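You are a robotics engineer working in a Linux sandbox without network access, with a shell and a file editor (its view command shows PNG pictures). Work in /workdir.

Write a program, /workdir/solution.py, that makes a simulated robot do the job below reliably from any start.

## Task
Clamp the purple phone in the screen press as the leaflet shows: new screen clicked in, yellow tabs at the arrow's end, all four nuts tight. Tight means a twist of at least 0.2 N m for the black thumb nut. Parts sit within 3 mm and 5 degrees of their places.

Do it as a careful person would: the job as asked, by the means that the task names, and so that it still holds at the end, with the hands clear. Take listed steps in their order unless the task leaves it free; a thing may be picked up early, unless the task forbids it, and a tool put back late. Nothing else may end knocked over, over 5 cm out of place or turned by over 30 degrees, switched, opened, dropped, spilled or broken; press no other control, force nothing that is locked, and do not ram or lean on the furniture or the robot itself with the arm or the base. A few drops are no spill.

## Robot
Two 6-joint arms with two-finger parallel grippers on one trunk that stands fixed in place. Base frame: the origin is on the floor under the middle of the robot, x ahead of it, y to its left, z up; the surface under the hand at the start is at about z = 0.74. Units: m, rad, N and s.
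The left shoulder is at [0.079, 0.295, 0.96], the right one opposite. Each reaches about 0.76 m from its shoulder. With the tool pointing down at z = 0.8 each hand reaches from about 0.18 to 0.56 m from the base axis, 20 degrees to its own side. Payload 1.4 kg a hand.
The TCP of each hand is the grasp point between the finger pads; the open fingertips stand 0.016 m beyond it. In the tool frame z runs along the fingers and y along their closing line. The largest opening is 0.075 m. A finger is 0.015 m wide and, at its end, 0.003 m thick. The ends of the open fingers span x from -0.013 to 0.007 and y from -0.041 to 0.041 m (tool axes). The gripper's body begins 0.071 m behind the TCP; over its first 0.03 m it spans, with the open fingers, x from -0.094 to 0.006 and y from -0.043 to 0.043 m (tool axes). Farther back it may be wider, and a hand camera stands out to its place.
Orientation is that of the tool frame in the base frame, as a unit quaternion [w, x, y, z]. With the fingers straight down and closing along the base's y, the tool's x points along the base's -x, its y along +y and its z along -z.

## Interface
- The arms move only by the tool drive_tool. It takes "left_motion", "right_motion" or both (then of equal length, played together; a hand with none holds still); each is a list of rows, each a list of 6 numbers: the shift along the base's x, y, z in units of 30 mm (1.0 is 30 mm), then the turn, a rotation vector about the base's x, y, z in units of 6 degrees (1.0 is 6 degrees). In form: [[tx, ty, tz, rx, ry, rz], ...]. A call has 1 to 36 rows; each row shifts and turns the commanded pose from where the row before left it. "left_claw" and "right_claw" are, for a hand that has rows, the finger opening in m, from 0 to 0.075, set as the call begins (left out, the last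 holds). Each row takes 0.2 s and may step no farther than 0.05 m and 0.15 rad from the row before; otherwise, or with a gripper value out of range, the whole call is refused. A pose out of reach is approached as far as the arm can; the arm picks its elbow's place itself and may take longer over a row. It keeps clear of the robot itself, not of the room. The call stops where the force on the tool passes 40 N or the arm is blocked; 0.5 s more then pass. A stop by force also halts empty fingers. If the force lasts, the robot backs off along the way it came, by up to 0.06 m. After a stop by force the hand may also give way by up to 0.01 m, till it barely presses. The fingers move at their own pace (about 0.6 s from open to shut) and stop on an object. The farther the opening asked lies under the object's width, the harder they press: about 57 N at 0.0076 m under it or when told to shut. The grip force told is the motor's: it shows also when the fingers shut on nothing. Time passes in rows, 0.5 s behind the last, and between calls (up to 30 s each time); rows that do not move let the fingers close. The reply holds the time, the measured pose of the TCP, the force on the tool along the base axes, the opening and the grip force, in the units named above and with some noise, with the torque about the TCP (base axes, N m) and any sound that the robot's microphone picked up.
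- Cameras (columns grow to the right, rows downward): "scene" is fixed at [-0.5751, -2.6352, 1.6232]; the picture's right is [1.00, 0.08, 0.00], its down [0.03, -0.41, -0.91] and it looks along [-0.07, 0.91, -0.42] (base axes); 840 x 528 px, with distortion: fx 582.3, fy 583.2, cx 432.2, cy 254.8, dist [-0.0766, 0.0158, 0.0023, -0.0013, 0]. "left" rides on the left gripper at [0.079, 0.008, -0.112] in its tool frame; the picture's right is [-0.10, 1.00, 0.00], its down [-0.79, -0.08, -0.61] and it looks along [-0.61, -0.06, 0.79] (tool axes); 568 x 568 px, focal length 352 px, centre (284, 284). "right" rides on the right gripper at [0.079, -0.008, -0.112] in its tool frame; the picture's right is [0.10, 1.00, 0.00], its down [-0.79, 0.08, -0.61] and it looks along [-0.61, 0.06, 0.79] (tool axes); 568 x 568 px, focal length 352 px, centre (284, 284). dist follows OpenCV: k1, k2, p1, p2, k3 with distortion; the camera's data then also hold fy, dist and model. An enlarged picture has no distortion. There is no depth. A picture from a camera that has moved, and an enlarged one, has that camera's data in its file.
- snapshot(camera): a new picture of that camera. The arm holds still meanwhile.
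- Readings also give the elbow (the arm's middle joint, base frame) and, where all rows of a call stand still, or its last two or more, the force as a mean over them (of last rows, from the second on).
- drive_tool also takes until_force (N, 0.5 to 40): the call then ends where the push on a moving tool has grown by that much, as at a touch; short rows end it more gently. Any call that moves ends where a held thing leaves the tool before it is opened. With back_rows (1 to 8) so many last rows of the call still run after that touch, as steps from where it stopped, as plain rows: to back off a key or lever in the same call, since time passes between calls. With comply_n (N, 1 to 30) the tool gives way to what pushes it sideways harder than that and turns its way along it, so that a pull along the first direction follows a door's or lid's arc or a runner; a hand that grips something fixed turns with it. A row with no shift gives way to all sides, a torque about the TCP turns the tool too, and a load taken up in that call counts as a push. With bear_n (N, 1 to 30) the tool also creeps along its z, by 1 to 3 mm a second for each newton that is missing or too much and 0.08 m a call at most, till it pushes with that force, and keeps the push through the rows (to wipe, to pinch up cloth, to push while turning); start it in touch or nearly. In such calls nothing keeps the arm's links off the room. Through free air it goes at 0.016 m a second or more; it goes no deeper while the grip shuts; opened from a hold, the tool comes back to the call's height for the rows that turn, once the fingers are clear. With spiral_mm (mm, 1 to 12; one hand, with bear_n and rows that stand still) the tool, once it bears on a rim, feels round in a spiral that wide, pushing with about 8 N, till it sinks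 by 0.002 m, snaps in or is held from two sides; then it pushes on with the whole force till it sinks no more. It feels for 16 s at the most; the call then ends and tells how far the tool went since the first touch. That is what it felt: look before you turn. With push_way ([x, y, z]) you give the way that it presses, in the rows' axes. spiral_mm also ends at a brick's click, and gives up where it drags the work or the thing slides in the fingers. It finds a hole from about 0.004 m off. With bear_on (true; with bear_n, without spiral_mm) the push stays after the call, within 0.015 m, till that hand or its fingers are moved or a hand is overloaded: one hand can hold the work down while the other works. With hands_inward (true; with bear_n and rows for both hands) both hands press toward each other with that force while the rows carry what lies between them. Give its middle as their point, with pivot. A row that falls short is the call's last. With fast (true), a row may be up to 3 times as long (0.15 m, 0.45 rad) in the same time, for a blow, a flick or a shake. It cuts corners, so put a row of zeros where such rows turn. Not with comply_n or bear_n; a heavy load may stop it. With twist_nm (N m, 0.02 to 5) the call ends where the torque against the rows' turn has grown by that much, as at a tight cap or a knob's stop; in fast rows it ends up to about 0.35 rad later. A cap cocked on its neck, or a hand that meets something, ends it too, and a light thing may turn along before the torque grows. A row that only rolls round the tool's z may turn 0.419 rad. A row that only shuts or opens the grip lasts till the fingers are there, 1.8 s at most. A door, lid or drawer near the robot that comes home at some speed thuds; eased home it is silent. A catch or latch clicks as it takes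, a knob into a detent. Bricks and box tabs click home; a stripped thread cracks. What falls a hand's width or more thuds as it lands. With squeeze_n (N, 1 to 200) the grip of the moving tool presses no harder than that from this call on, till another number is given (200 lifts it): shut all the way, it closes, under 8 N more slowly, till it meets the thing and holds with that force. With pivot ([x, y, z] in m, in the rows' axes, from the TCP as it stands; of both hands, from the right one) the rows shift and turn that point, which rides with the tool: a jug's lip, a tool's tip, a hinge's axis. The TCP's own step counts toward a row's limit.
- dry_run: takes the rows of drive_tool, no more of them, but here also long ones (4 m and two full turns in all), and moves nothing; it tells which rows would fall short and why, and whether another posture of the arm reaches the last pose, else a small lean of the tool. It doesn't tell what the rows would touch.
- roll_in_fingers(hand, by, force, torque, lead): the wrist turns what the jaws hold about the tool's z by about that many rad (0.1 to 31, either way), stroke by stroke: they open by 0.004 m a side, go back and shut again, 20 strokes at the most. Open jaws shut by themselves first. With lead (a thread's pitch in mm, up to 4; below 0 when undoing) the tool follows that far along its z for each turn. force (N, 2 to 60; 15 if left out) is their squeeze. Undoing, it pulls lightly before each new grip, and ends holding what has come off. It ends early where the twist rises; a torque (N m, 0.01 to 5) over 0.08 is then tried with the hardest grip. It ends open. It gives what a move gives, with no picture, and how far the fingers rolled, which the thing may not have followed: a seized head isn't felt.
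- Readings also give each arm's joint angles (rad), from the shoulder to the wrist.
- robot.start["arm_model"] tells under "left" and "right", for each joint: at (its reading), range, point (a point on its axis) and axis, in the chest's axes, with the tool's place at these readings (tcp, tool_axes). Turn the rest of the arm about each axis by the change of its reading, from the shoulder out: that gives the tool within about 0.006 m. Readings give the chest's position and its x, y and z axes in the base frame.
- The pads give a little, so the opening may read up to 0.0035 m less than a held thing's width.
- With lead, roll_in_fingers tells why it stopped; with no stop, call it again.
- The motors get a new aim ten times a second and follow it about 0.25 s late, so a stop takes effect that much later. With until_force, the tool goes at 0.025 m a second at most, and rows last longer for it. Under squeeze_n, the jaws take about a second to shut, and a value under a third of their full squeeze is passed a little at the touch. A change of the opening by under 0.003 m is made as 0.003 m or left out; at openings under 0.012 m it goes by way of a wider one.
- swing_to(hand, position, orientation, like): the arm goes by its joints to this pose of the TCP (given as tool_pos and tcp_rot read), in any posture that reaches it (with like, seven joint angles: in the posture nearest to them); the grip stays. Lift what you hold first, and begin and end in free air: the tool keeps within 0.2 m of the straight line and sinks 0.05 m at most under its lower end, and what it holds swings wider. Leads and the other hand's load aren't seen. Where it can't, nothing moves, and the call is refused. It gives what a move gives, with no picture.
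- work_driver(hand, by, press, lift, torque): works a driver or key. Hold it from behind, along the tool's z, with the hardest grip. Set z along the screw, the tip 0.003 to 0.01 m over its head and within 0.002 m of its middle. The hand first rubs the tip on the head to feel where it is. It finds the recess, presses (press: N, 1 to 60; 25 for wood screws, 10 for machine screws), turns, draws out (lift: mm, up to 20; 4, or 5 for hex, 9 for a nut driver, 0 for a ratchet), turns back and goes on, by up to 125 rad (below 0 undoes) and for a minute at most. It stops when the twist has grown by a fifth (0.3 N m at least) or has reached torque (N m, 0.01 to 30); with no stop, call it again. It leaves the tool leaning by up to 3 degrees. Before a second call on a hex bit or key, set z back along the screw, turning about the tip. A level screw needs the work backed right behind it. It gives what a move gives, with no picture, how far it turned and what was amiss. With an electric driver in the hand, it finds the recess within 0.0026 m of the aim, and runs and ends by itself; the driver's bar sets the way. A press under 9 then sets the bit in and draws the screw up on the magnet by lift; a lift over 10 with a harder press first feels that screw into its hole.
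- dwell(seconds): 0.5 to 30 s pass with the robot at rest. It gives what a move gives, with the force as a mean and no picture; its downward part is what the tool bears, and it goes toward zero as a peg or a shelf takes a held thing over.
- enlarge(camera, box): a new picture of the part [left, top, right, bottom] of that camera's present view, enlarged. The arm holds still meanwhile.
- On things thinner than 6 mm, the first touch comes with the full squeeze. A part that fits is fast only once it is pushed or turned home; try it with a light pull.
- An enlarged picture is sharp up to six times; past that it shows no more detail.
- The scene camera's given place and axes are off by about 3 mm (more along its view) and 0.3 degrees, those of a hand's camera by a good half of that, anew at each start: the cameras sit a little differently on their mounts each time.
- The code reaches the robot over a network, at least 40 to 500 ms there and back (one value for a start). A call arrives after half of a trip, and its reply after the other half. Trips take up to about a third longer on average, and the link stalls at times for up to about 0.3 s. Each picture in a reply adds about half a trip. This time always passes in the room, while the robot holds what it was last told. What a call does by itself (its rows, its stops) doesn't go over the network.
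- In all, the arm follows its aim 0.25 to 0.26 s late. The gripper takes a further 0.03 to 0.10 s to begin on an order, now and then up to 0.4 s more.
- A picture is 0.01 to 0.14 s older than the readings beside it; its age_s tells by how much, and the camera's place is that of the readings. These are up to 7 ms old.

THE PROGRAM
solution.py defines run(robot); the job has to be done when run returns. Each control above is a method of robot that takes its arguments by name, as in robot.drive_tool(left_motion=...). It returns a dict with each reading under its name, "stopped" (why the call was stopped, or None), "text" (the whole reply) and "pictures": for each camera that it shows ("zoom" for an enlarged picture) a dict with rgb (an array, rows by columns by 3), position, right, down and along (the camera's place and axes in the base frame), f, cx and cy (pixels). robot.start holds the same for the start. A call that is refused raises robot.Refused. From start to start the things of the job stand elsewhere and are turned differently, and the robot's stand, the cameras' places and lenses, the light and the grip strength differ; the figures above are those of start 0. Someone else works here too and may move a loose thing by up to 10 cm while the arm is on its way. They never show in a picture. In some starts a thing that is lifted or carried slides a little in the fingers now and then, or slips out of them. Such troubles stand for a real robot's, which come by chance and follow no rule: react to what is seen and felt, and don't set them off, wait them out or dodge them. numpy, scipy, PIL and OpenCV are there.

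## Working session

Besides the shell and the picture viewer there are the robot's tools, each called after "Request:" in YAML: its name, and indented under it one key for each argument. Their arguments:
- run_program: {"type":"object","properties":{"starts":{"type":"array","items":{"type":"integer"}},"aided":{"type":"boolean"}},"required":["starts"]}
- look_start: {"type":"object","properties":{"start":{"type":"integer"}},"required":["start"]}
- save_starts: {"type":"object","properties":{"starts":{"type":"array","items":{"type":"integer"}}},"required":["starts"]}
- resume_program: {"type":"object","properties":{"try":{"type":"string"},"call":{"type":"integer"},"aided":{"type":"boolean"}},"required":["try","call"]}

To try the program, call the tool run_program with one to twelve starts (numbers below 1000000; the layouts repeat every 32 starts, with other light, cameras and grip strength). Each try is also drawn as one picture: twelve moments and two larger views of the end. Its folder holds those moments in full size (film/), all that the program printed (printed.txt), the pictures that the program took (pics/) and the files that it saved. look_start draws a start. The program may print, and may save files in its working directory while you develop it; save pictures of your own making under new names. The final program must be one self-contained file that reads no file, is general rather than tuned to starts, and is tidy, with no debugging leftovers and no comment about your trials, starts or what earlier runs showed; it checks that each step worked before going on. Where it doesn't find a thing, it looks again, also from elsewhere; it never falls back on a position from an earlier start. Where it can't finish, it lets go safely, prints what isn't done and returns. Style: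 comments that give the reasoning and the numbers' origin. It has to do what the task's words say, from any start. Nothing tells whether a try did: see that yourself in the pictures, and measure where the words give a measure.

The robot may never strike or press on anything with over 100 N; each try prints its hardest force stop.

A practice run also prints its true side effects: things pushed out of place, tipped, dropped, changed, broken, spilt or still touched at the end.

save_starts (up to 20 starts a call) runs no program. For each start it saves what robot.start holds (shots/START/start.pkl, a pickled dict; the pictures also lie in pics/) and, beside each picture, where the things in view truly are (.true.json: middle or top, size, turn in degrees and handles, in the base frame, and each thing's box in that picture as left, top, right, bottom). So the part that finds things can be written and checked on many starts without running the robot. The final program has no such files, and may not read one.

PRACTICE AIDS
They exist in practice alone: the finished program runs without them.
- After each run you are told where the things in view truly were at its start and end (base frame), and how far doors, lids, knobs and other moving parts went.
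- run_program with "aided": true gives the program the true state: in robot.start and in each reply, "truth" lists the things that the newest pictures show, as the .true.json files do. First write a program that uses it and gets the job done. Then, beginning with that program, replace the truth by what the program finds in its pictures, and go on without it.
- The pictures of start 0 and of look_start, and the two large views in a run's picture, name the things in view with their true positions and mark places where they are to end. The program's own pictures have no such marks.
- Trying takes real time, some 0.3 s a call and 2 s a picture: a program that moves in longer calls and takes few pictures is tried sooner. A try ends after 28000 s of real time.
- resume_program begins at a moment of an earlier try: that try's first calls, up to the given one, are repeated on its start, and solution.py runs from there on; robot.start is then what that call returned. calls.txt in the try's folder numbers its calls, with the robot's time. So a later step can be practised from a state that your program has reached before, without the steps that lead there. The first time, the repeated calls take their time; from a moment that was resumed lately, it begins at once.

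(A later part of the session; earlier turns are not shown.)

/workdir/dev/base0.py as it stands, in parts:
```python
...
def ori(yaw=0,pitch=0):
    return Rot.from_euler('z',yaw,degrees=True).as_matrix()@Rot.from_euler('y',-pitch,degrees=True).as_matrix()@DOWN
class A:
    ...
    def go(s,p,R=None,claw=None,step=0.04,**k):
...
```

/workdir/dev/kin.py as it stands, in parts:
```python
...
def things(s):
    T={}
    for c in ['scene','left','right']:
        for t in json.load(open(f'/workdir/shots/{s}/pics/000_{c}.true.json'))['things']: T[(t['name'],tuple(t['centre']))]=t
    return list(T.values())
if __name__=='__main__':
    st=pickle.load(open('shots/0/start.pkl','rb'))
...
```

```bash
cd /workdir; cat dev/base0.py > solution.py; cat >> solution.py <<'E'
np.set_printoptions(precision=4,suppress=True,linewidth=200)
def run(robot):
    L=A(robot,'left')
    a=np.radians(-76);Rb=np.array([[np.cos(a),-np.sin(a)],[np.sin(a),np.cos(a)]])
    c=np.array([0.524,0.173])
    s=c+Rb@[-0.035,-0.047]
    L.go([s[0],s[1],0.87],ori(14,0))
    L.go([s[0],s[1],0.785],ori(14,0))
    r=L.go([s[0],s[1],0.785],claw=0.0)
    r=robot.dwell(seconds=1);print(r['left_grip_width'])
    for k in range(1,7):
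        r=L.go([s[0]-0.008*k,s[1],0.785])
    robot.snapshot(camera='left')
    p=np.array(r['left_tool_pos'])
    L.go(p); L.go(p,claw=0.05)
    L.go([s[0],s[1],0.9])
E
```

```text
(no output)
```

Request:
run_program:
  starts: [0]

```text
start 0: the program ran to its end; ended at 15 s after 14 calls; force stops 0; side effects: none; picture: runs/007_start0/film.png
truly, at the start (base frame, m): screen press base middle [0.524, 0.173, 0.775], turned -76.0 degrees; purple phone middle [0.328, 0.431, 0.756], turned -87.0 degrees; yellow cushion pad middle [0.508, 0.441, 0.756], turned -87.0 degrees; pressure plate middle [0.558, -0.112, 0.757], turned -96.0 degrees; blue end stop middle [0.381, 0.167, 0.753], turned -36.0 degrees; red clamp bar middle [0.484, -0.105, 0.757], turned -96.0 degrees; blue end stop middle [0.292, 0.186, 0.753], turned 172.0 degrees; red clamp bar middle [0.429, -0.099, 0.757], turned -96.0 degrees; new black screen middle [0.418, 0.436, 0.753], turned -87.0 degrees; black thumb nut middle [0.363, 0.092, 0.748], turned 56.0 degrees; black thumb nut middle [0.295, -0.012, 0.748], turned -76.0 degrees; black thumb nut middle [0.366, -0.12, 0.753], turned -96.0 degrees; black thumb nut middle [0.278, -0.194, 0.748], turned 166.0 degrees; clamp rest middle [0.469, -0.103, 0.746], turned -96.0 degrees; phone rest middle [0.418, 0.436, 0.746], turned -87.0 degrees; leaflet middle [0.753, 0.231, 0.873], turned -89.0 degrees
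truly, at the end (base frame, m): screen press base middle [0.524, 0.173, 0.775], turned -76.0 degrees; purple phone middle [0.328, 0.431, 0.756], turned -87.0 degrees; yellow cushion pad middle [0.508, 0.441, 0.756], turned -87.0 degrees; pressure plate middle [0.558, -0.112, 0.757], turned -96.0 degrees; blue end stop middle [0.381, 0.167, 0.753], turned -36.0 degrees; red clamp bar middle [0.484, -0.105, 0.757], turned -96.0 degrees; blue end stop middle [0.292, 0.186, 0.753], turned 172.0 degrees; red clamp bar middle [0.429, -0.099, 0.757], turned -96.0 degrees; new black screen middle [0.418, 0.436, 0.753], turned -87.0 degrees; black thumb nut middle [0.363, 0.092, 0.748], turned 56.0 degrees; black thumb nut middle [0.295, -0.012, 0.748], turned -76.0 degrees; black thumb nut middle [0.366, -0.12, 0.753], turned -96.0 degrees; black thumb nut middle [0.278, -0.194, 0.748], turned 166.0 degrees; clamp rest middle [0.469, -0.103, 0.746], turned -96.0 degrees; leaflet middle [0.753, 0.231, 0.873], turned -89.0 degrees; phone rest middle [0.418, 0.436, 0.746], turned -87.0 degrees
left cmd [0.4699 0.1956 0.87  ] got [0.4688, 0.1967, 0.8704] rot err [ 0.11  0.01 -0.33] [-8.4, 2.2, -0.3] None []
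left cmd [0.4699 0.1956 0.785 ] got [0.4704, 0.1962, 0.7864] rot err [ 0.01 -0.11 -0.22] [-0.3, 0.1, 1.3] None []
left cmd [0.4699 0.1956 0.785 ] got [0.4681, 0.1981, 0.7851] rot err [ 0.65  0.31 -0.22] [-1.4, 1.4, 0.3] None []
0.0058
left cmd [0.4619 0.1956 0.785 ] got [0.4672, 0.1974, 0.7848] rot err [ 0.38 -1.22 -0.11] [8.0, -1.4, 2.5] None []
left cmd [0.4539 0.1956 0.785 ] got [0.4655, 0.1976, 0.7844] rot err [ 0.55 -2.59  0.14] [9.7, 0.0, 1.6] None []
left cmd [0.4459 0.1956 0.785 ] got [0.4646, 0.1976, 0.7839] rot err [ 0.87 -4.28  0.25] [10.7, -2.2, 2.5] None []
left cmd [0.4379 0.1956 0.785 ] got [0.4639, 0.1976, 0.7828] rot err [ 1.1  -6.1   0.26] [11.9, -2.5, 1.3] None []
left cmd [0.4299 0.1956 0.785 ] got [0.4634, 0.1976, 0.7825] rot err [ 1.19 -7.82  0.39] [13.3, -2.2, -0.6] None []
left cmd [0.4219 0.1956 0.785 ] got [0.4624, 0.1975, 0.7816] rot err [ 1.39 -9.42  0.29] [14.4, -1.9, -0.7] None []
left cmd [0.4624 0.1975 0.7816] got [0.4667, 0.1996, 0.7838] rot err [ 0.88 -1.51  0.14] [-6.1, 0.1, 5.1] None []
left cmd [0.4624 0.1975 0.7816] got [0.4628, 0.1989, 0.7824] rot err [ 0.62 -0.39  0.14] [-6.4, 0.7, 0.0] None []
left cmd [0.4699 0.1956 0.9   ] got [0.4692, 0.1972, 0.8975] rot err [0.57 0.07 0.14] [-3.5, -0.3, -1.7] None []
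```

```bash
cd /workdir; cat dev/base0.py > solution.py; cat >> solution.py <<'E'
np.set_printoptions(precision=4,suppress=True,linewidth=200)
def run(robot):
    L=A(robot,'left')
    a=np.radians(-76);Rb=np.array([[np.cos(a),-np.sin(a)],[np.sin(a),np.cos(a)]])
    c=np.array([0.524,0.173])
    s=c+Rb@[-0.035,-0.047]
    L.go([s[0],s[1],0.87],ori(14,0))
    L.go([s[0],s[1],0.785],ori(14,0))
    r=L.go([s[0],s[1],0.785],claw=0.0)
    r=robot.dwell(seconds=1);print(r['left_grip_width'])
    for k in range(1,9):
        r=L.go([s[0]-0.018*k,s[1],0.785],ori(14,-3.3*k),step=0.005)
        if r['stopped']: break
    robot.snapshot(camera='left')
    p=np.array(r['left_tool_pos'])
    L.go(p,ori(14,0)); L.go(p,claw=0.05)
    L.go([s[0],s[1],0.9])
E
```

```text
(no output)
```

Request:
run_program:
  starts: [0]

```text
start 0: the program ran to its end; ended at 23 s after 16 calls; force stops 0; side effects: none; picture: runs/008_start0/film.png
truly, at the start (base frame, m): screen press base middle [0.524, 0.173, 0.775], turned -76.0 degrees; purple phone middle [0.328, 0.431, 0.756], turned -87.0 degrees; yellow cushion pad middle [0.508, 0.441, 0.756], turned -87.0 degrees; pressure plate middle [0.558, -0.112, 0.757], turned -96.0 degrees; blue end stop middle [0.381, 0.167, 0.753], turned -36.0 degrees; red clamp bar middle [0.484, -0.105, 0.757], turned -96.0 degrees; blue end stop middle [0.292, 0.186, 0.753], turned 172.0 degrees; red clamp bar middle [0.429, -0.099, 0.757], turned -96.0 degrees; new black screen middle [0.418, 0.436, 0.753], turned -87.0 degrees; black thumb nut middle [0.363, 0.092, 0.748], turned 56.0 degrees; black thumb nut middle [0.295, -0.012, 0.748], turned -76.0 degrees; black thumb nut middle [0.366, -0.12, 0.753], turned -96.0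 degrees; black thumb nut middle [0.278, -0.194, 0.748], turned 166.0 degrees; clamp rest middle [0.469, -0.103, 0.746], turned -96.0 degrees; phone rest middle [0.418, 0.436, 0.746], turned -87.0 degrees; leaflet middle [0.753, 0.231, 0.873], turned -89.0 degrees
truly, at the end (base frame, m): screen press base middle [0.504, 0.159, 0.775], turned -90.0 degrees; purple phone middle [0.328, 0.431, 0.756], turned -87.0 degrees; yellow cushion pad middle [0.508, 0.441, 0.756], turned -87.0 degrees; pressure plate middle [0.558, -0.112, 0.757], turned -96.0 degrees; blue end stop middle [0.38, 0.167, 0.753], turned -35.0 degrees; red clamp bar middle [0.484, -0.105, 0.757], turned -96.0 degrees; blue end stop middle [0.292, 0.186, 0.753], turned 172.0 degrees; red clamp bar middle [0.429, -0.099, 0.757], turned -96.0 degrees; new black screen middle [0.418, 0.436, 0.753], turned -87.0 degrees; black thumb nut middle [0.363, 0.092, 0.748], turned 56.0 degrees; black thumb nut middle [0.295, -0.012, 0.748], turned -76.0 degrees; black thumb nut middle [0.366, -0.12, 0.753], turned -96.0 degrees; black thumb nut middle [0.278, -0.194, 0.748], turned 166.0 degrees; clamp rest middle [0.469, -0.103, 0.746], turned -96.0 degrees; leaflet middle [0.753, 0.231, 0.873], turned -89.0 degrees; phone rest middle [0.418, 0.436, 0.746], turned -87.0 degrees
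left cmd [0.4699 0.1956 0.87  ] got [0.4688, 0.1967, 0.8704] rot err [ 0.11  0.01 -0.33] [-8.4, 2.2, -0.3] None []
left cmd [0.4699 0.1956 0.785 ] got [0.4704, 0.1962, 0.7864] rot err [ 0.01 -0.11 -0.22] [-0.3, 0.1, 1.3] None []
left cmd [0.4699 0.1956 0.785 ] got [0.4681, 0.1981, 0.7851] rot err [ 0.65  0.31 -0.22] [-1.4, 1.4, 0.3] None []
0.0058
left cmd [0.4519 0.1956 0.785 ] got [0.4655, 0.1976, 0.785] rot err [ 0.95 -3.53 -0.11] [9.1, -1.5, 3.3] None []
left cmd [0.4339 0.1956 0.785 ] got [0.464, 0.1981, 0.7841] rot err [ 1.41 -7.58  0.28] [11.8, -0.6, 5.9] None []
left cmd [0.4159 0.1956 0.785 ] got [0.4608, 0.1984, 0.7823] rot err [  1.91 -10.93   0.55] [11.2, -2.4, 10.8] None []
left cmd [0.3979 0.1956 0.785 ] got [0.459, 0.1983, 0.7807] rot err [  2.25 -14.76   0.87] [16.1, -1.9, 15.7] None []
left cmd [0.3799 0.1956 0.785 ] got [0.4572, 0.1984, 0.7794] rot err [  2.72 -18.92   0.88] [19.7, -1.5, 20.2] None []
left cmd [0.3619 0.1956 0.785 ] got [0.4537, 0.1988, 0.7743] rot err [  2.94 -22.43   0.7 ] [23.8, -2.6, 22.1] None []
left cmd [0.3439 0.1956 0.785 ] got [0.445, 0.1978, 0.7693] rot err [  2.79 -25.19  -0.23] [24.8, -4.1, 26.3] None []
left cmd [0.3259 0.1956 0.785 ] got [0.4107, 0.1896, 0.7643] rot err [ -0.58 -21.36   0.91] [21.4, -4.0, 19.1] None []
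left cmd [0.4107 0.1896 0.7643] got [0.4263, 0.1888, 0.7631] rot err [-0.36 -3.62  0.02] [3.6, -0.2, -0.6] None []
left cmd [0.4107 0.1896 0.7643] got [0.4117, 0.1912, 0.7637] rot err [ 0.4  -0.41 -0.11] [0.8, -0.2, -1.5] None []
left cmd [0.4699 0.1956 0.9   ] got [0.4699, 0.1962, 0.9003] rot err [ 0.48 -0.17  0.25] [-7.8, 2.2, -1.0] None []
```

```bash
cd /workdir; python3 -c "
import cv2,numpy as np,pickle
T=[]
for s in range(32):
    st=pickle.load(open(f'shots/{s}/start.pkl','rb'))
    h='left' if s%2 else 'right'
    if st['right_tool_pos'][1]<-0.3: h='left'
    im=cv2.resize(st['pictures'][h]['rgb'][:400,:,::-1][::-1,::-1],(250,176),interpolation=cv2.INTER_AREA);cv2.putText(im,str(s),(3,14),0,.5,(0,255,255));T.append(im)
T+=[T[0]*0]*4
cv2.imwrite('dev/v.png',np.vstack([np.hstack(T[i:i+6]) for i in range(0,36,6)]))
"
```

```text
(no output)
```

View /workdir/dev/v.png

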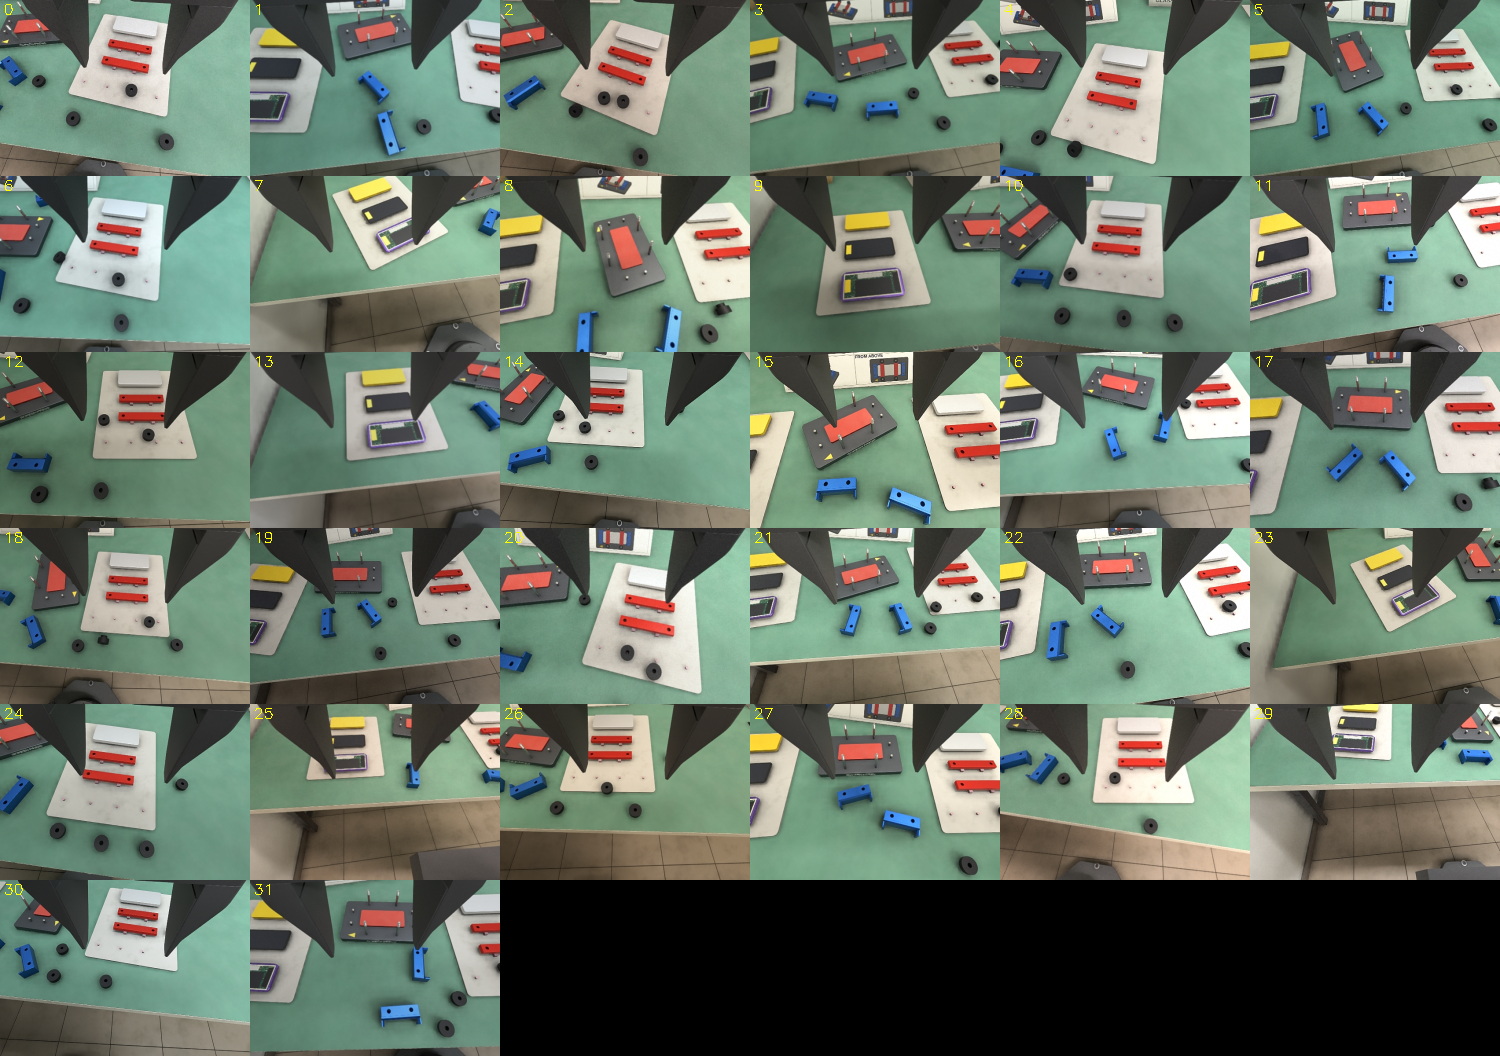

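```bash
cd /workdir; python3 -c "
import sys;sys.path.insert(0,'dev')
from kin import *
for s in range(32):
    T=things(s)
    o=f'{s:2d}'
    for t in T:
        if 'nut' in t['name'] or 'stop' in t['name']:
            o+=' %s(%d,%d,%d%s)'%(t['name'].split()[-1][0],*(np.array(t['centre'])*1000-[0,0,740]),' T%d'%t['tilt'] if t['tilt'] else '')
        elif t['tilt']: o+=' '+t['name']+' tilt %d'%t['tilt']
    print(o)
print(set(t['name'] for s in range(32) for t in things(s)))
import pickle
for s in (1,2,7,13):
    st=pickle.load(open(f'shots/{s}/start.pkl','rb'))
    print({k:(v['f'],v['cx'],v['rgb'].shape,v.get('dist')) for k,v in st['pictures'].items() if k!='scene'})
"

```

```text
 0 s(381,167,13) s(292,186,13) n(363,92,8) n(295,-12,8) n(366,-120,13) n(278,-194,8)
 1 s(422,269,13) s(331,245,13) n(335,179,8) n(342,24,8) n(376,-61,13) n(445,-153,13)
 2 s(331,291,13) s(342,103,13) n(320,-17,11 T48) n(349,-69,13) n(347,-110,13) n(256,-152,8)
 3 s(321,153,13) s(358,291,13) n(356,71,8) n(283,25,8) n(371,-135,13) n(490,-245,13 T90)
 4 s(320,181,13) s(259,-13,13) n(299,59,8) n(317,-104,11 T48) n(327,-23,8)
 5 s(313,156,13) s(321,274,13) n(327,74,8) n(359,-70,13) n(269,-108,8) n(323,-195,11 T29)
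 6 s(318,162,13) s(587,130,13) n(387,38,11 T28) n(286,83,8) n(262,-109,8) n(338,-100,13)
 7 s(414,120,13) s(386,12,13) n(320,-100,8) n(331,-157,8) n(332,-218,8) n(522,-317,8)
 8 s(243,321,13) s(242,184,13) n(232,115,8) n(267,75,13 T90) n(365,-154,8)
 9 s(279,131,13) s(218,-47,13) n(279,14,13) n(307,-48,13) n(314,-183,13) n(449,-255,8)
10 s(280,337,13) s(289,197,13) n(305,119,13) n(228,111,8) n(235,-1,8) n(236,-91,8)
11 s(384,174,13) s(303,226,13) n(469,73,8) n(308,59,8) n(362,-109,13)
12 s(326,186,13) s(322,70,13) n(268,33,8) n(422,-67,13) n(276,-77,8) n(386,-169,13)
13 s(410,252,13) s(393,137,13) n(418,59,8) n(369,47,8) n(320,-134,8) n(447,-248,13 T90)
14 s(305,369,13) s(283,180,13) n(389,160,13) n(364,89,13) n(289,57,8) n(450,-139,8)
15 s(326,273,13) s(287,152,13) n(222,24,8) n(211,-52,8) n(269,-62,13) n(308,-209,8)
16 s(332,84,13) s(369,-34,13) n(435,-108,13) n(271,-200,8) n(397,-326,13 T90) n(273,-288,8)
17 s(372,244,13) s(349,144,13) n(288,36,8) n(275,-72,8) n(313,-25,13 T90) n(291,-154,8)
18 s(388,167,13) s(305,37,13) n(282,-76,8) n(299,-132,13 T90) n(348,-239,13) n(300,-302,8)
19 s(402,351,13) s(416,248,13) n(442,181,8) n(317,228,8) n(328,52,8) n(350,-87,8)
20 s(241,222,13) s(280,111,13) n(416,-2,8) n(306,-111,13) n(279,-159,13)
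21 s(415,259,13) s(412,141,13) n(383,73,8) n(436,44,13) n(459,-78,13) n(428,-150,13)
22 s(383,260,13) s(354,358,13) n(287,228,8) n(386,-18,13) n(294,-6,8) n(371,-146,13)
23 s(348,133,13) s(383,20,13) n(593,-25,8) n(399,-176,13) n(405,-248,13) n(537,-360,13 T90)
24 s(328,206,13) s(348,105,13) n(294,-7,8) n(284,-90,8) n(285,-172,8) n(423,-249,8)
25 s(358,375,13) s(337,129,13) n(432,65,13) n(386,34,13) n(321,-114,8) n(519,-110,8)
26 s(417,150,13) s(426,50,13) n(377,-30,8) n(421,-132,13) n(374,-194,8) n(510,-286,8)
27 s(401,211,13) s(347,120,13) n(280,11,8) n(285,-111,8) n(367,-100,13) n(431,-259,8)
28 s(394,68,13) s(402,146,13) n(375,9,8) n(481,6,8) n(391,-108,13) n(302,-194,8)
29 s(460,316,13) s(400,218,13) n(549,78,13) n(462,55,13) n(384,-23,8) n(460,-183,8)
30 s(449,160,13) s(413,40,13) n(385,-34,8) n(451,-29,8) n(384,-146,8) n(529,-292,13)
31 s(288,219,13) s(385,165,13) n(314,104,8) n(267,140,8) n(370,-8,13) n(416,-212,8)
{'new black screen', 'leaflet', 'clamp rest', 'rugged cellphone', 'yellow cushion pad', 'black thumb nut', 'screw stand', 'red clamp bar', 'screen press base', 'purple phone', 'blue end stop', 'phone rest', 'yellow rear shell', 'pressure plate', 'knurled thumb screw'}
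{'right': (352.2, 284.0, (568, 568, 3), None), 'left': (352.2, 284.0, (568, 568, 3), None)}
{'right': (352.2, 284.0, (568, 568, 3), None), 'left': (352.2, 284.0, (568, 568, 3), None)}
{'right': (352.2, 284.0, (568, 568, 3), None), 'left': (352.2, 284.0, (568, 568, 3), None)}
{'right': (352.2, 284.0, (568, 568, 3), None), 'left': (352.2, 284.0, (568, 568, 3), None)}
```

```bash
cd /workdir; mkdir -p dev/src; cat > dev/src/10_geom.py <<'E'
import cv2
import numpy as np
from scipy.ndimage import gaussian_filter1d
from scipy.optimize import least_squares
from scipy.spatial.transform import Rotation

MM = 1e-3
DEG = np.pi / 180
UP = np.array([0.0, 0.0, 1.0])


# ---------------------------------------------------------------- poses (4 x 4 matrices)

def rot_x(a):
    c, s = np.cos(a), np.sin(a)
    return np.array([[1, 0, 0, 0], [0, c, -s, 0], [0, s, c, 0], [0, 0, 0, 1.0]])


def rot_y(a):
    c, s = np.cos(a), np.sin(a)
    return np.array([[c, 0, s, 0], [0, 1, 0, 0], [-s, 0, c, 0], [0, 0, 0, 1.0]])


def rot_z(a):
    c, s = np.cos(a), np.sin(a)
    return np.array([[c, -s, 0, 0], [s, c, 0, 0], [0, 0, 1, 0], [0, 0, 0, 1.0]])


def shift(x=0.0, y=0.0, z=0.0):
    pose = np.eye(4)
    pose[:3, 3] = x, y, z
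    return pose


def flat(x, y, z, yaw):
    """Pose of a thing that lies level."""
    return shift(x, y, z) @ rot_z(yaw)


def inv(pose):
    out = np.eye(4)
    out[:3, :3] = pose[:3, :3].T
    out[:3, 3] = -out[:3, :3] @ pose[:3, 3]
    return out


def apply(pose, points):
    return np.asarray(points, float) @ pose[:3, :3].T + pose[:3, 3]


def moved(pose, step):
    """The pose shifted by step[:3] and turned about its own origin by step[3:], in the outer axes."""
    out = pose.copy()
    out[:3, :3] = cv2.Rodrigues(np.array(step[3:], float))[0] @ pose[:3, :3]
    out[:3, 3] += step[:3]
    return out


def between(start, end):
    """The step that takes start to end: moved(start, step) == end."""
    turn = Rotation.from_matrix(end[:3, :3] @ start[:3, :3].T).as_rotvec()
    return np.r_[end[:3, 3] - start[:3, 3], turn]


def raised(pose, height):
    return shift(z=height) @ pose


def yaw_of(pose):
    return np.arctan2(pose[1, 0], pose[0, 0])


def tilt_of(pose):
    return np.arccos(np.clip(pose[2, 2], -1, 1))


def wrap(angle):
    return (angle + np.pi) % (2 * np.pi) - np.pi


def norm(vector):
    return float(np.linalg.norm(vector))


def pointing(yaw, pitch=0.0, lean=0.0):
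    """Tool axes: straight down, then leaned about its x, pitched about the closing line
    (above zero the camera's side dips) and turned about the vertical."""
    return rot_z(yaw) @ rot_y(-pitch) @ rot_x(lean) @ np.diag([-1.0, 1, -1, 1])


# ---------------------------------------------------------------- the arms' links
# Lengths and ranges are those of robot.start["arm_model"], turned to the upright posture.
# Joints: swivel, shoulder, elbow, wrist pitch, wrist yaw, roll; the right arm mirrors the left.

SIDE = {"left": 1, "right": -1}
UPPER_ARM, FOREARM, ELBOW_OFFSET = 0.264, 0.245, 0.06
WRIST, HAND, CRANK = 0.074, 0.1663, 0.044
STRETCHED = np.arctan2(ELBOW_OFFSET, FOREARM)
JOINT_LOW = np.array([-2.583, -1.536, STRETCHED, -1.536, 0.035, -2.059])
JOINT_HIGH = np.array([3.019, 2.059, 3.054, 1.536, 3.107, 2.059])


def swivel_axis(hand):
    return np.array([0.06, 0.3 * SIDE[hand], 0.96])


def link_frames(hand, q):
    """The frame behind each joint, and last the tool's."""
    side = SIDE[hand]
    steps = [shift(*swivel_axis(hand)) @ rot_z(-side * q[0]),
             shift(0.02) @ rot_y(q[1]),
             shift(z=UPPER_ARM) @ rot_y(q[2]),
             shift(-ELBOW_OFFSET, 0, FOREARM) @ rot_y(q[3]),
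             shift(z=WRIST) @ rot_x(-side * (q[4] - np.pi / 2)),
             rot_z(-side * q[5]),
             shift(CRANK, 0, HAND)]
    frames = steps[:1]
    for step in steps[1:]:
        frames.append(frames[-1] @ step)
    return frames


def forward(hand, q):
    return link_frames(hand, q)[-1]


def inverse(hand, pose):
    """Joint angles (elbow up) for a tool pose, and the room left to the nearest limit in rad."""
    side = SIDE[hand]
    wrist = apply(pose, [-CRANK, 0, -HAND]) - swivel_axis(hand)
    swivel = np.arctan2(wrist[1], wrist[0])
    m = rot_z(-swivel) @ pose
    pitch = np.arctan2(m[0, 2], m[2, 2]) % (2 * np.pi)
    out = np.hypot(wrist[0], wrist[1]) - 0.02 - WRIST * np.sin(pitch)
    up = wrist[2] - WRIST * np.cos(pitch)
    span, lower = np.hypot(out, up), np.hypot(ELBOW_OFFSET, FOREARM)
    bend = np.arccos(np.clip((span ** 2 - UPPER_ARM ** 2 - lower ** 2) / (2 * UPPER_ARM * lower), -1, 1))
    shoulder = np.arctan2(out, up) - np.arctan2(lower * np.sin(bend), UPPER_ARM + lower * np.cos(bend))
    q = np.array([-side * swivel, shoulder, bend + STRETCHED, pitch - shoulder - bend - STRETCHED,
                  np.pi / 2 + side * np.arcsin(np.clip(m[1, 2], -1, 1)), -side * np.arctan2(m[1, 0], m[1, 1])])
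    # Near full stretch the room is counted in length: 0.1 rad stands for 15 mm of reach.
    room = min(np.min(q - JOINT_LOW + [0, 0, 9, 0, 0, 0]), np.min(JOINT_HIGH - q),
               (UPPER_ARM + lower - span) / 0.15)
    return q, room
E
cat > dev/collect_arm.py <<'E'
import pickle
def qpose(r,h):
    q=r[h+'_tcp_rot'];T=shift(*r[h+'_tool_pos']);T[:3,:3]=Rotation.from_quat(list(q[1:])+[q[0]]).as_matrix();return T
LOG=[]
class A:
    def __init__(s,robot,h):
        s.r=robot;s.h=h;s.last=robot.start;s.cmd=qpose(robot.start,h)
    def path(s,poses,claw=None,**k):
        for i in range(0,len(poses),36):
            rows=[]
            for P in poses[i:i+36]:
                d=between(s.cmd,P);rows.append([float(x) for x in np.r_[d[:3]/0.03,d[3:]/DEG/6]]);s.cmd=P
            a={s.h+'_motion':rows}
            if claw is not None:a[s.h+'_claw']=claw
            s.last=s.r.drive_tool(**a,**k)
            if s.last['stopped'] or 'short' in s.last['text']: print('STOP',s.last['text'][-300:])
        return s.last
    def go(s,T,claw=None):
        q0,_=inverse(s.h,s.cmd);q1,room=inverse(s.h,T)
        if room<0.02: print('unreachable',T[:3,3],room);return None
        n=1
        while True:
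            P=[s.cmd]+[forward(s.h,q0+(q1-q0)*k/n) for k in range(1,n+1)]
            D=[between(a,b) for a,b in zip(P,P[1:])]
            if max(max(norm(d[:3])/0.04,norm(d[3:])/0.13) for d in D)<1:break
            n+=1
        return s.path(P[1:]+[T],claw)
    def snap(s,tag='',box=None):
        r=s.r.snapshot(camera=s.h) if box is None else s.r.enlarge(camera=s.h,box=box)
        p=list(r['pictures'].values())[0]
        LOG.append(dict(tag=tag,hand=s.h,pic=p,tool=qpose(s.last,s.h),q=np.delete(s.last[s.h+'_joint angles'],2),width=s.last[s.h+'_grip_width'],cmd=s.cmd.copy()))
        return p
def mount(h):
    sg=SIDE[h];T=shift(0.079,0.008*sg,-0.112)
    z=-T[:3,3]/norm(T[:3,3]);x=np.array([-0.1*sg,1,0]);x=x-z*(x@z);x/=norm(x);T[:3,:3]=np.array([x,np.cross(z,x),z]).T
    return T
def view(h,P,yaw,pitch,dist,up=12*DEG,lean=0):
    R=pointing(yaw,pitch,lean);C=R@mount(h)
    ray=C[:3,:3]@[0,-np.sin(up),np.cos(up)]
    return shift(*(np.array(P)-ray*dist-C[:3,3]))@R
def save(): pickle.dump(LOG,open('log.pkl','wb'))
E
cat dev/src/10_geom.py dev/collect_arm.py > solution.py; cat >> solution.py <<'E'
def run(robot):
    h='left';L=A(robot,h)
    b=[t for t in robot.start['truth'] if t['name']=='screen press base'][0] if isinstance(robot.start['truth'],list) else [t for t in robot.start['truth']['things'] if t['name']=='screen press base'][0]
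    c=np.r_[b['centre'][:2],0.755]
    rng=np.random.default_rng(1);n=0
    for i in range(2000):
        T=view(h,c+np.r_[rng.uniform(-.02,.02,2),0],rng.uniform(-130,100)*DEG,rng.uniform(-20,25)*DEG,rng.uniform(.22,.30),14*DEG,rng.uniform(-15,15)*DEG)
        if inverse(h,T)[1]<0.08 or T[2,3]<0.86 or T[0,3]>0.57: continue
        L.go(raised(L.cmd,0.02));L.go(T);L.snap('base');n+=1
        if n%6==0: L.go(moved(T,[0.01,0.01,-0.01,0.04,0.04,0.04]));L.go(T);L.snap('base again')
        if n>=30:break
    save()
E
```

```text
(no output)
```

Request:
run_program:
  starts: [6,15]
  aided: true

```text
start 6: the program ran to its end; ended at 137 s after 104 calls; force stops 0; side effects: none; picture: runs/009_start6/film.png
truly, at the start (base frame, m): screen press base middle [0.452, 0.194, 0.775], turned 89.0 degrees; purple phone middle [0.353, 0.516, 0.756], turned -109.0 degrees; yellow cushion pad middle [0.524, 0.458, 0.756], turned -109.0 degrees; pressure plate middle [0.54, -0.107, 0.757], turned -99.0 degrees; blue end stop middle [0.318, 0.162, 0.753], turned -73.0 degrees; red clamp bar middle [0.466, -0.094, 0.757], turned -99.0 degrees; blue end stop middle [0.587, 0.13, 0.753], turned -156.0 degrees; red clamp bar middle [0.412, -0.086, 0.757], turned -99.0 degrees; new black screen middle [0.439, 0.487, 0.753], turned -109.0 degrees; black thumb nut middle [0.387, 0.038, 0.751], turned -35.0 degrees; black thumb nut middle [0.286, 0.083, 0.748], turned 25.0 degrees; black thumb nut middle [0.262, -0.109, 0.748], turned -124.0 degrees; black thumb nut middle [0.338, -0.1, 0.753], turned -72.0 degrees; clamp rest middle [0.451, -0.092, 0.746], turned -99.0 degrees; phone rest middle [0.439, 0.487, 0.746], turned -109.0 degrees; leaflet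 middle [0.729, 0.197, 0.873], turned -90.0 degrees
truly, at the end (base frame, m): screen press base middle [0.452, 0.194, 0.775], turned 89.0 degrees; purple phone middle [0.353, 0.516, 0.756], turned -109.0 degrees; yellow cushion pad middle [0.524, 0.458, 0.756], turned -109.0 degrees; pressure plate middle [0.54, -0.107, 0.757], turned -99.0 degrees; blue end stop middle [0.318, 0.162, 0.753], turned -73.0 degrees; red clamp bar middle [0.466, -0.094, 0.757], turned -99.0 degrees; blue end stop middle [0.587, 0.13, 0.753], turned -156.0 degrees; red clamp bar middle [0.412, -0.086, 0.757], turned -99.0 degrees; black thumb nut middle [0.387, 0.038, 0.751], turned -35.0 degrees; black thumb nut middle [0.286, 0.083, 0.748], turned 25.0 degrees; black thumb nut middle [0.262, -0.109, 0.748], turned -124.0 degrees; black thumb nut middle [0.338, -0.1, 0.753], turned -72.0 degrees; leaflet middle [0.729, 0.197, 0.873], turned -90.0 degrees; clamp rest middle [0.451, -0.092, 0.746], turned -99.0 degrees; phone rest middle [0.439, 0.487, 0.746], turned -109.0 degrees
unreachable [0.48530611 0.20978117 0.93771552] 0.003020315406616847

start 15: the program ran to its end; ended at 128 s after 105 calls; force stops 0; side effects: none; picture: runs/009_start15/film.png
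truly, at the start (base frame, m): screen press base middle [0.46, 0.249, 0.775], turned -66.0 degrees; purple phone middle [0.308, 0.509, 0.756], turned -91.0 degrees; yellow cushion pad middle [0.488, 0.507, 0.756], turned -91.0 degrees; pressure plate middle [0.491, -0.032, 0.757], turned -92.0 degrees; blue end stop middle [0.326, 0.273, 0.753], turned -3.0 degrees; red clamp bar middle [0.416, -0.029, 0.757], turned -92.0 degrees; blue end stop middle [0.287, 0.152, 0.753], turned -26.0 degrees; red clamp bar middle [0.361, -0.027, 0.757], turned -92.0 degrees; new black screen middle [0.398, 0.508, 0.753], turned -91.0 degrees; black thumb nut middle [0.222, 0.024, 0.748], turned 151.0 degrees; black thumb nut middle [0.211, -0.052, 0.748], turned -128.0 degrees; black thumb nut middle [0.269, -0.062, 0.753], turned 28.0 degrees; black thumb nut middle [0.308, -0.209, 0.748], turned 66.0 degrees; clamp rest middle [0.401, -0.028, 0.746], turned -92.0 degrees; leaflet middle [0.698, 0.226, 0.873], turned -91.0 degrees; phone rest middle [0.398, 0.508, 0.746], turned -91.0 degrees
truly, at the end (base frame, m): screen press base middle [0.46, 0.249, 0.775], turned -66.0 degrees; purple phone middle [0.308, 0.509, 0.756], turned -91.0 degrees; yellow cushion pad middle [0.488, 0.507, 0.756], turned -91.0 degrees; pressure plate middle [0.491, -0.032, 0.757], turned -92.0 degrees; blue end stop middle [0.326, 0.273, 0.753], turned -3.0 degrees; red clamp bar middle [0.416, -0.029, 0.757], turned -92.0 degrees; blue end stop middle [0.287, 0.152, 0.753], turned -26.0 degrees; red clamp bar middle [0.361, -0.027, 0.757], turned -92.0 degrees; new black screen middle [0.398, 0.508, 0.753], turned -91.0 degrees; black thumb nut middle [0.222, 0.024, 0.748], turned 151.0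 degrees; black thumb nut middle [0.211, -0.052, 0.748], turned -128.0 degrees; black thumb nut middle [0.269, -0.062, 0.753], turned 28.0 degrees; black thumb nut middle [0.308, -0.209, 0.748], turned 66.0 degrees; clamp rest middle [0.401, -0.028, 0.746], turned -92.0 degrees; leaflet middle [0.698, 0.226, 0.873], turned -91.0 degrees; phone rest middle [0.398, 0.508, 0.746], turned -91.0 degrees
```

```bash
ls /workdir/runs /workdir/runs/*start6
```

```text
/workdir/runs:
003_start0
004_start0
005_start0
006_start0
007_start0
008_start0
009_start15
009_start6

/workdir/runs/009_start6:
calls.txt
film
film.png
log.pkl
pics
printed.txt
solution.py
```

```bash
cd /workdir; cat dev/src/10_geom.py dev/collect_arm.py > solution.py; cat >> solution.py <<'E'
def box(pic,P,rad):
    d=np.array(P)-pic['position'];z=d@pic['along'];u=284+pic['f']*(d@pic['right'])/z;v=284+pic['f']*(d@pic['down'])/z
    half=int(min(280,pic['f']*rad/z));u=int(np.clip(u,half,568-half));v=int(np.clip(v,half,568-half))
    return [u-half,v-half,u+half,v+half]
def run(robot):
    arms={h:A(robot,h) for h in SIDE}
    rng=np.random.default_rng(1)
    a=-66*DEG;B=flat(0.46,0.249,0.74,a)
    for h,tag,c,rad,dist,N in [('left','base',[0.46,0.249,0.76],0.115,.26,6),('left','stud',apply(B,[0.035,-0.047,0.05]),0.04,.22,3),('left','stop',[0.326,0.273,0.753],0.05,.2,7),
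        ('left','phone',[0.308,0.509,0.756],0.08,.2,6),('left','screen',[0.398,0.508,0.753],0.08,.2,5),('left','pad',[0.488,0.507,0.756],0.08,.2,5),('left','phonerest',[0.398,0.508,0.746],0.2,.32,3),
        ('right','nut',[0.308,-0.209,0.748],0.03,.19,6),('right','bar',[0.361,-0.027,0.757],0.075,.2,6),('right','plate',[0.491,-0.032,0.757],0.08,.22,5),('right','clamprest',[0.401,-0.028,0.746],0.2,.32,3)]:
        L=arms[h];n=0
        if tag=='nut': arms['left'].go(shift(0.3,0.45,0.95)@pointing(0.4))
        for i in range(3000):
            T=view(h,c,rng.uniform(-130,130)*DEG,rng.uniform(-20,25)*DEG if n%2 else rng.uniform(25,48)*DEG,dist,14*DEG,rng.uniform(-5,5)*DEG)
            if inverse(h,T)[1]<0.08 or T[2,3]<(0.835 if tag in('base','stud') else 0.80) or T[0,3]>0.57: continue
            L.go(shift(z=max(0,0.90-L.cmd[2,3]))@L.cmd);L.go(raised(T,max(0,0.9-T[2,3])));L.go(T);p=L.snap(tag);n+=1
            L.snap(tag+' zoom',box(p,c,rad))
            if n>=N:break
    L,R=arms['left'],arms['right']
    R.go(raised(R.cmd,0.03))
    for k,w in ((0,0.075),(0,0.0),(90,0.075),(90,0.03),(45,0.058)):
        L.go(shift(0.38,0.12,0.9)@pointing(k*DEG),w)
        R.go(view('right',[0.39,0.12,0.94],80*DEG,60*DEG,0.27,12*DEG))
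        p=R.snap('gripper');LOG[-1]['other']=qpose(L.last,'left');R.snap('gripper zoom',box(p,[0.39,0.12,0.95],0.09))
    for w in (0.075,0.058,0.04,0.026,0.01,0.0):
        L.path([L.cmd]*5,w);L.snap('fingers')
        R.path([R.cmd]*5,w);R.snap('fingers')
    save()
E
```

```text
(no output)
```

Request:
run_program:
  starts: [15]

```text
start 15: the program ran to its end; ended at 366 s after 319 calls; force stops 0; side effects: none; picture: runs/010_start15/film.png
truly, at the start (base frame, m): screen press base middle [0.46, 0.249, 0.775], turned -66.0 degrees; purple phone middle [0.308, 0.509, 0.756], turned -91.0 degrees; yellow cushion pad middle [0.488, 0.507, 0.756], turned -91.0 degrees; pressure plate middle [0.491, -0.032, 0.757], turned -92.0 degrees; blue end stop middle [0.326, 0.273, 0.753], turned -3.0 degrees; red clamp bar middle [0.416, -0.029, 0.757], turned -92.0 degrees; blue end stop middle [0.287, 0.152, 0.753], turned -26.0 degrees; red clamp bar middle [0.361, -0.027, 0.757], turned -92.0 degrees; new black screen middle [0.398, 0.508, 0.753], turned -91.0 degrees; black thumb nut middle [0.222, 0.024, 0.748], turned 151.0 degrees; black thumb nut middle [0.211, -0.052, 0.748], turned -128.0 degrees; black thumb nut middle [0.269, -0.062, 0.753], turned 28.0 degrees; black thumb nut middle [0.308, -0.209, 0.748], turned 66.0 degrees; clamp rest middle [0.401, -0.028, 0.746], turned -92.0 degrees; leaflet middle [0.698, 0.226, 0.873], turned -91.0 degrees; phone rest middle [0.398, 0.508, 0.746], turned -91.0 degrees
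truly, at the end (base frame, m): screen press base middle [0.46, 0.249, 0.775], turned -66.0 degrees; purple phone middle [0.308, 0.509, 0.756], turned -91.0 degrees; yellow cushion pad middle [0.488, 0.507, 0.756], turned -91.0 degrees; pressure plate middle [0.491, -0.032, 0.757], turned -92.0 degrees; blue end stop middle [0.326, 0.273, 0.753], turned -3.0 degrees; red clamp bar middle [0.416, -0.029, 0.757], turned -92.0 degrees; blue end stop middle [0.287, 0.152, 0.753], turned -26.0 degrees; red clamp bar middle [0.361, -0.027, 0.757], turned -92.0 degrees; new black screen middle [0.398, 0.508, 0.753], turned -91.0 degrees; black thumb nut middle [0.222, 0.024, 0.748], turned 151.0 degrees; black thumb nut middle [0.211, -0.052, 0.748], turned -128.0 degrees; black thumb nut middle [0.269, -0.062, 0.753], turned 28.0 degrees; black thumb nut middle [0.308, -0.209, 0.748], turned 66.0 degrees; clamp rest middle [0.401, -0.028, 0.746], turned -92.0 degrees; leaflet middle [0.698, 0.226, 0.873], turned -91.0 degrees; phone rest middle [0.398, 0.508, 0.746], turned -91.0 degrees
STOP ight_joint angles: [0.602, 0.382, 0.0, 1.438, 1.314, 1.564, 0.599]
right_elbow: [0.158, -0.233, 1.205]
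left joints allow a turn about the tool's z of: [2.269, -1.745]
chest position: [0.0001, 0.0001, 0.96]
chest axes: [[1.0, 0.0, 0.0], [0.0, 1.0, 0.0], [0.0, 0.0, 1.0]]
head pan, tilt: [0.532, 1.107]
unreachable [0.49625384 0.49530027 0.9       ] -0.02571112642417872
unreachable [0.49625384 0.49530027 0.9       ] -0.02571112642417872
STOP  far as the arm can: row 2 (row 2: the arm would meet the robot's body; short by 0.014 m and 0.0 rad)
right joints allow a turn about the tool's z of: [1.047, -3.142]
chest position: [0.0001, 0.0001, 0.96]
chest axes: [[1.0, 0.0, 0.0], [0.0, 1.0, 0.0], [0.0, 0.0, 1.0]]
head pan, tilt: [0.532, 1.107]
STOP r as the arm can: row 1 (row 1: joint 4 at its end (1 is at the shoulder); short by 0.011 m and 0.0 rad)
right joints allow a turn about the tool's z of: [0.349, 0.0]
chest position: [0.0001, 0.0001, 0.96]
chest axes: [[1.0, 0.0, 0.0], [0.0, 1.0, 0.0], [0.0, 0.0, 1.0]]
head pan, tilt: [0.532, 1.107]
STOP 552, 2.016, 1.562]
right_elbow: [0.1573, -0.1441, 1.1669]
left joints allow a turn about the tool's z of: [0.0, -1.396]
the left forearm leant on something, up to 8 N
chest position: [0.0001, 0.0001, 0.96]
chest axes: [[1.0, 0.0, 0.0], [0.0, 1.0, 0.0], [0.0, 0.0, 1.0]]
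head pan, tilt: [0.532, 1.107]
```

```bash
cd /workdir; cat > dev/lm.py <<'E'
import sys,cv2,numpy as np,glob,pickle
def load(run,start=''): return pickle.load(open(glob.glob('/workdir/runs/%03d_start%s*/log.pkl'%(run,start))[0],'rb'))
def montage(ims,cols,S,labels=None,out='/workdir/dev/v.png'):
    T=[]
    for i,im in enumerate(ims):
        h,w=im.shape[:2];k=S/max(h,w)
        im=cv2.resize(np.ascontiguousarray(im),(int(round(w*k)),int(round(h*k))),interpolation=cv2.INTER_AREA if k<1 else cv2.INTER_CUBIC)
        t=np.zeros((S,S,3),np.uint8);t[:im.shape[0],:im.shape[1]]=im[:S,:S]
        if labels: cv2.putText(t,str(labels[i]),(3,14),0,0.45,(255,255,0))
        T.append(t)
    while len(T)%cols:T.append(T[0]*0)
    cv2.imwrite(out,np.vstack([np.hstack(T[i:i+cols]) for i in range(0,len(T),cols)])[:,:,::-1])
if __name__=='__main__':
    L=load(int(sys.argv[1]));ids=[]
    for a in sys.argv[4:]:
        ids+=[int(a)] if a.isdigit() else [i for i,e in enumerate(L) if e['tag']==a]
    montage([L[i]['pic']['rgb'][::-1,::-1] for i in ids],int(sys.argv[2]),int(sys.argv[3]),[f"{i} {L[i]['tag']}" for i in ids])
E
python3 dev/lm.py 10 3 480 "gripper zoom" gripper; python3 -c "
import sys;sys.path.insert(0,'dev')
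from lm import *
L=load(10);ids=[i for i,e in enumerate(L) if e['tag']=='gripper zoom']+[i for i,e in enumerate(L) if e['tag']=='gripper'][:1]
montage([L[i]['pic']['rgb'][::-1,::-1] for i in ids],3,450,ids)"
```

```text
(no output)
```

View /workdir/dev/v.png

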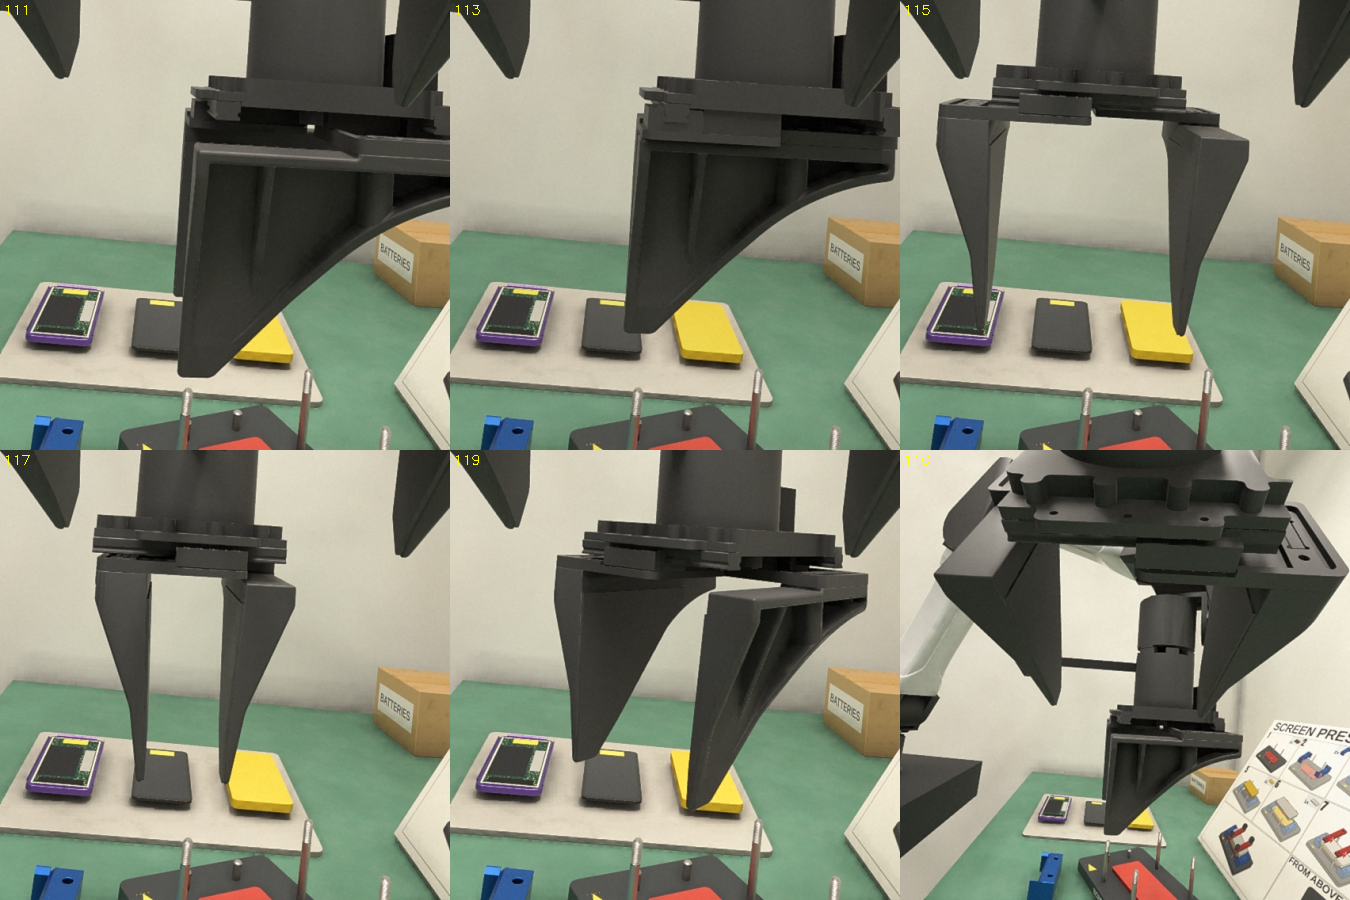

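```bash
cd /workdir; python3 -c "
import sys;sys.path.insert(0,'dev')
from lm import *
L=load(10)
g=lambda t:[i for i,e in enumerate(L) if e['tag']==t+' zoom']
ids=g('stop')[:4]+g('phone')[:4]+g('nut')[:2]+g('stud')[:1]+g('screen')[:1]
montage([L[i]['pic']['rgb'][::-1,::-1] for i in ids],4,400,ids)"
```

```text
(no output)
```

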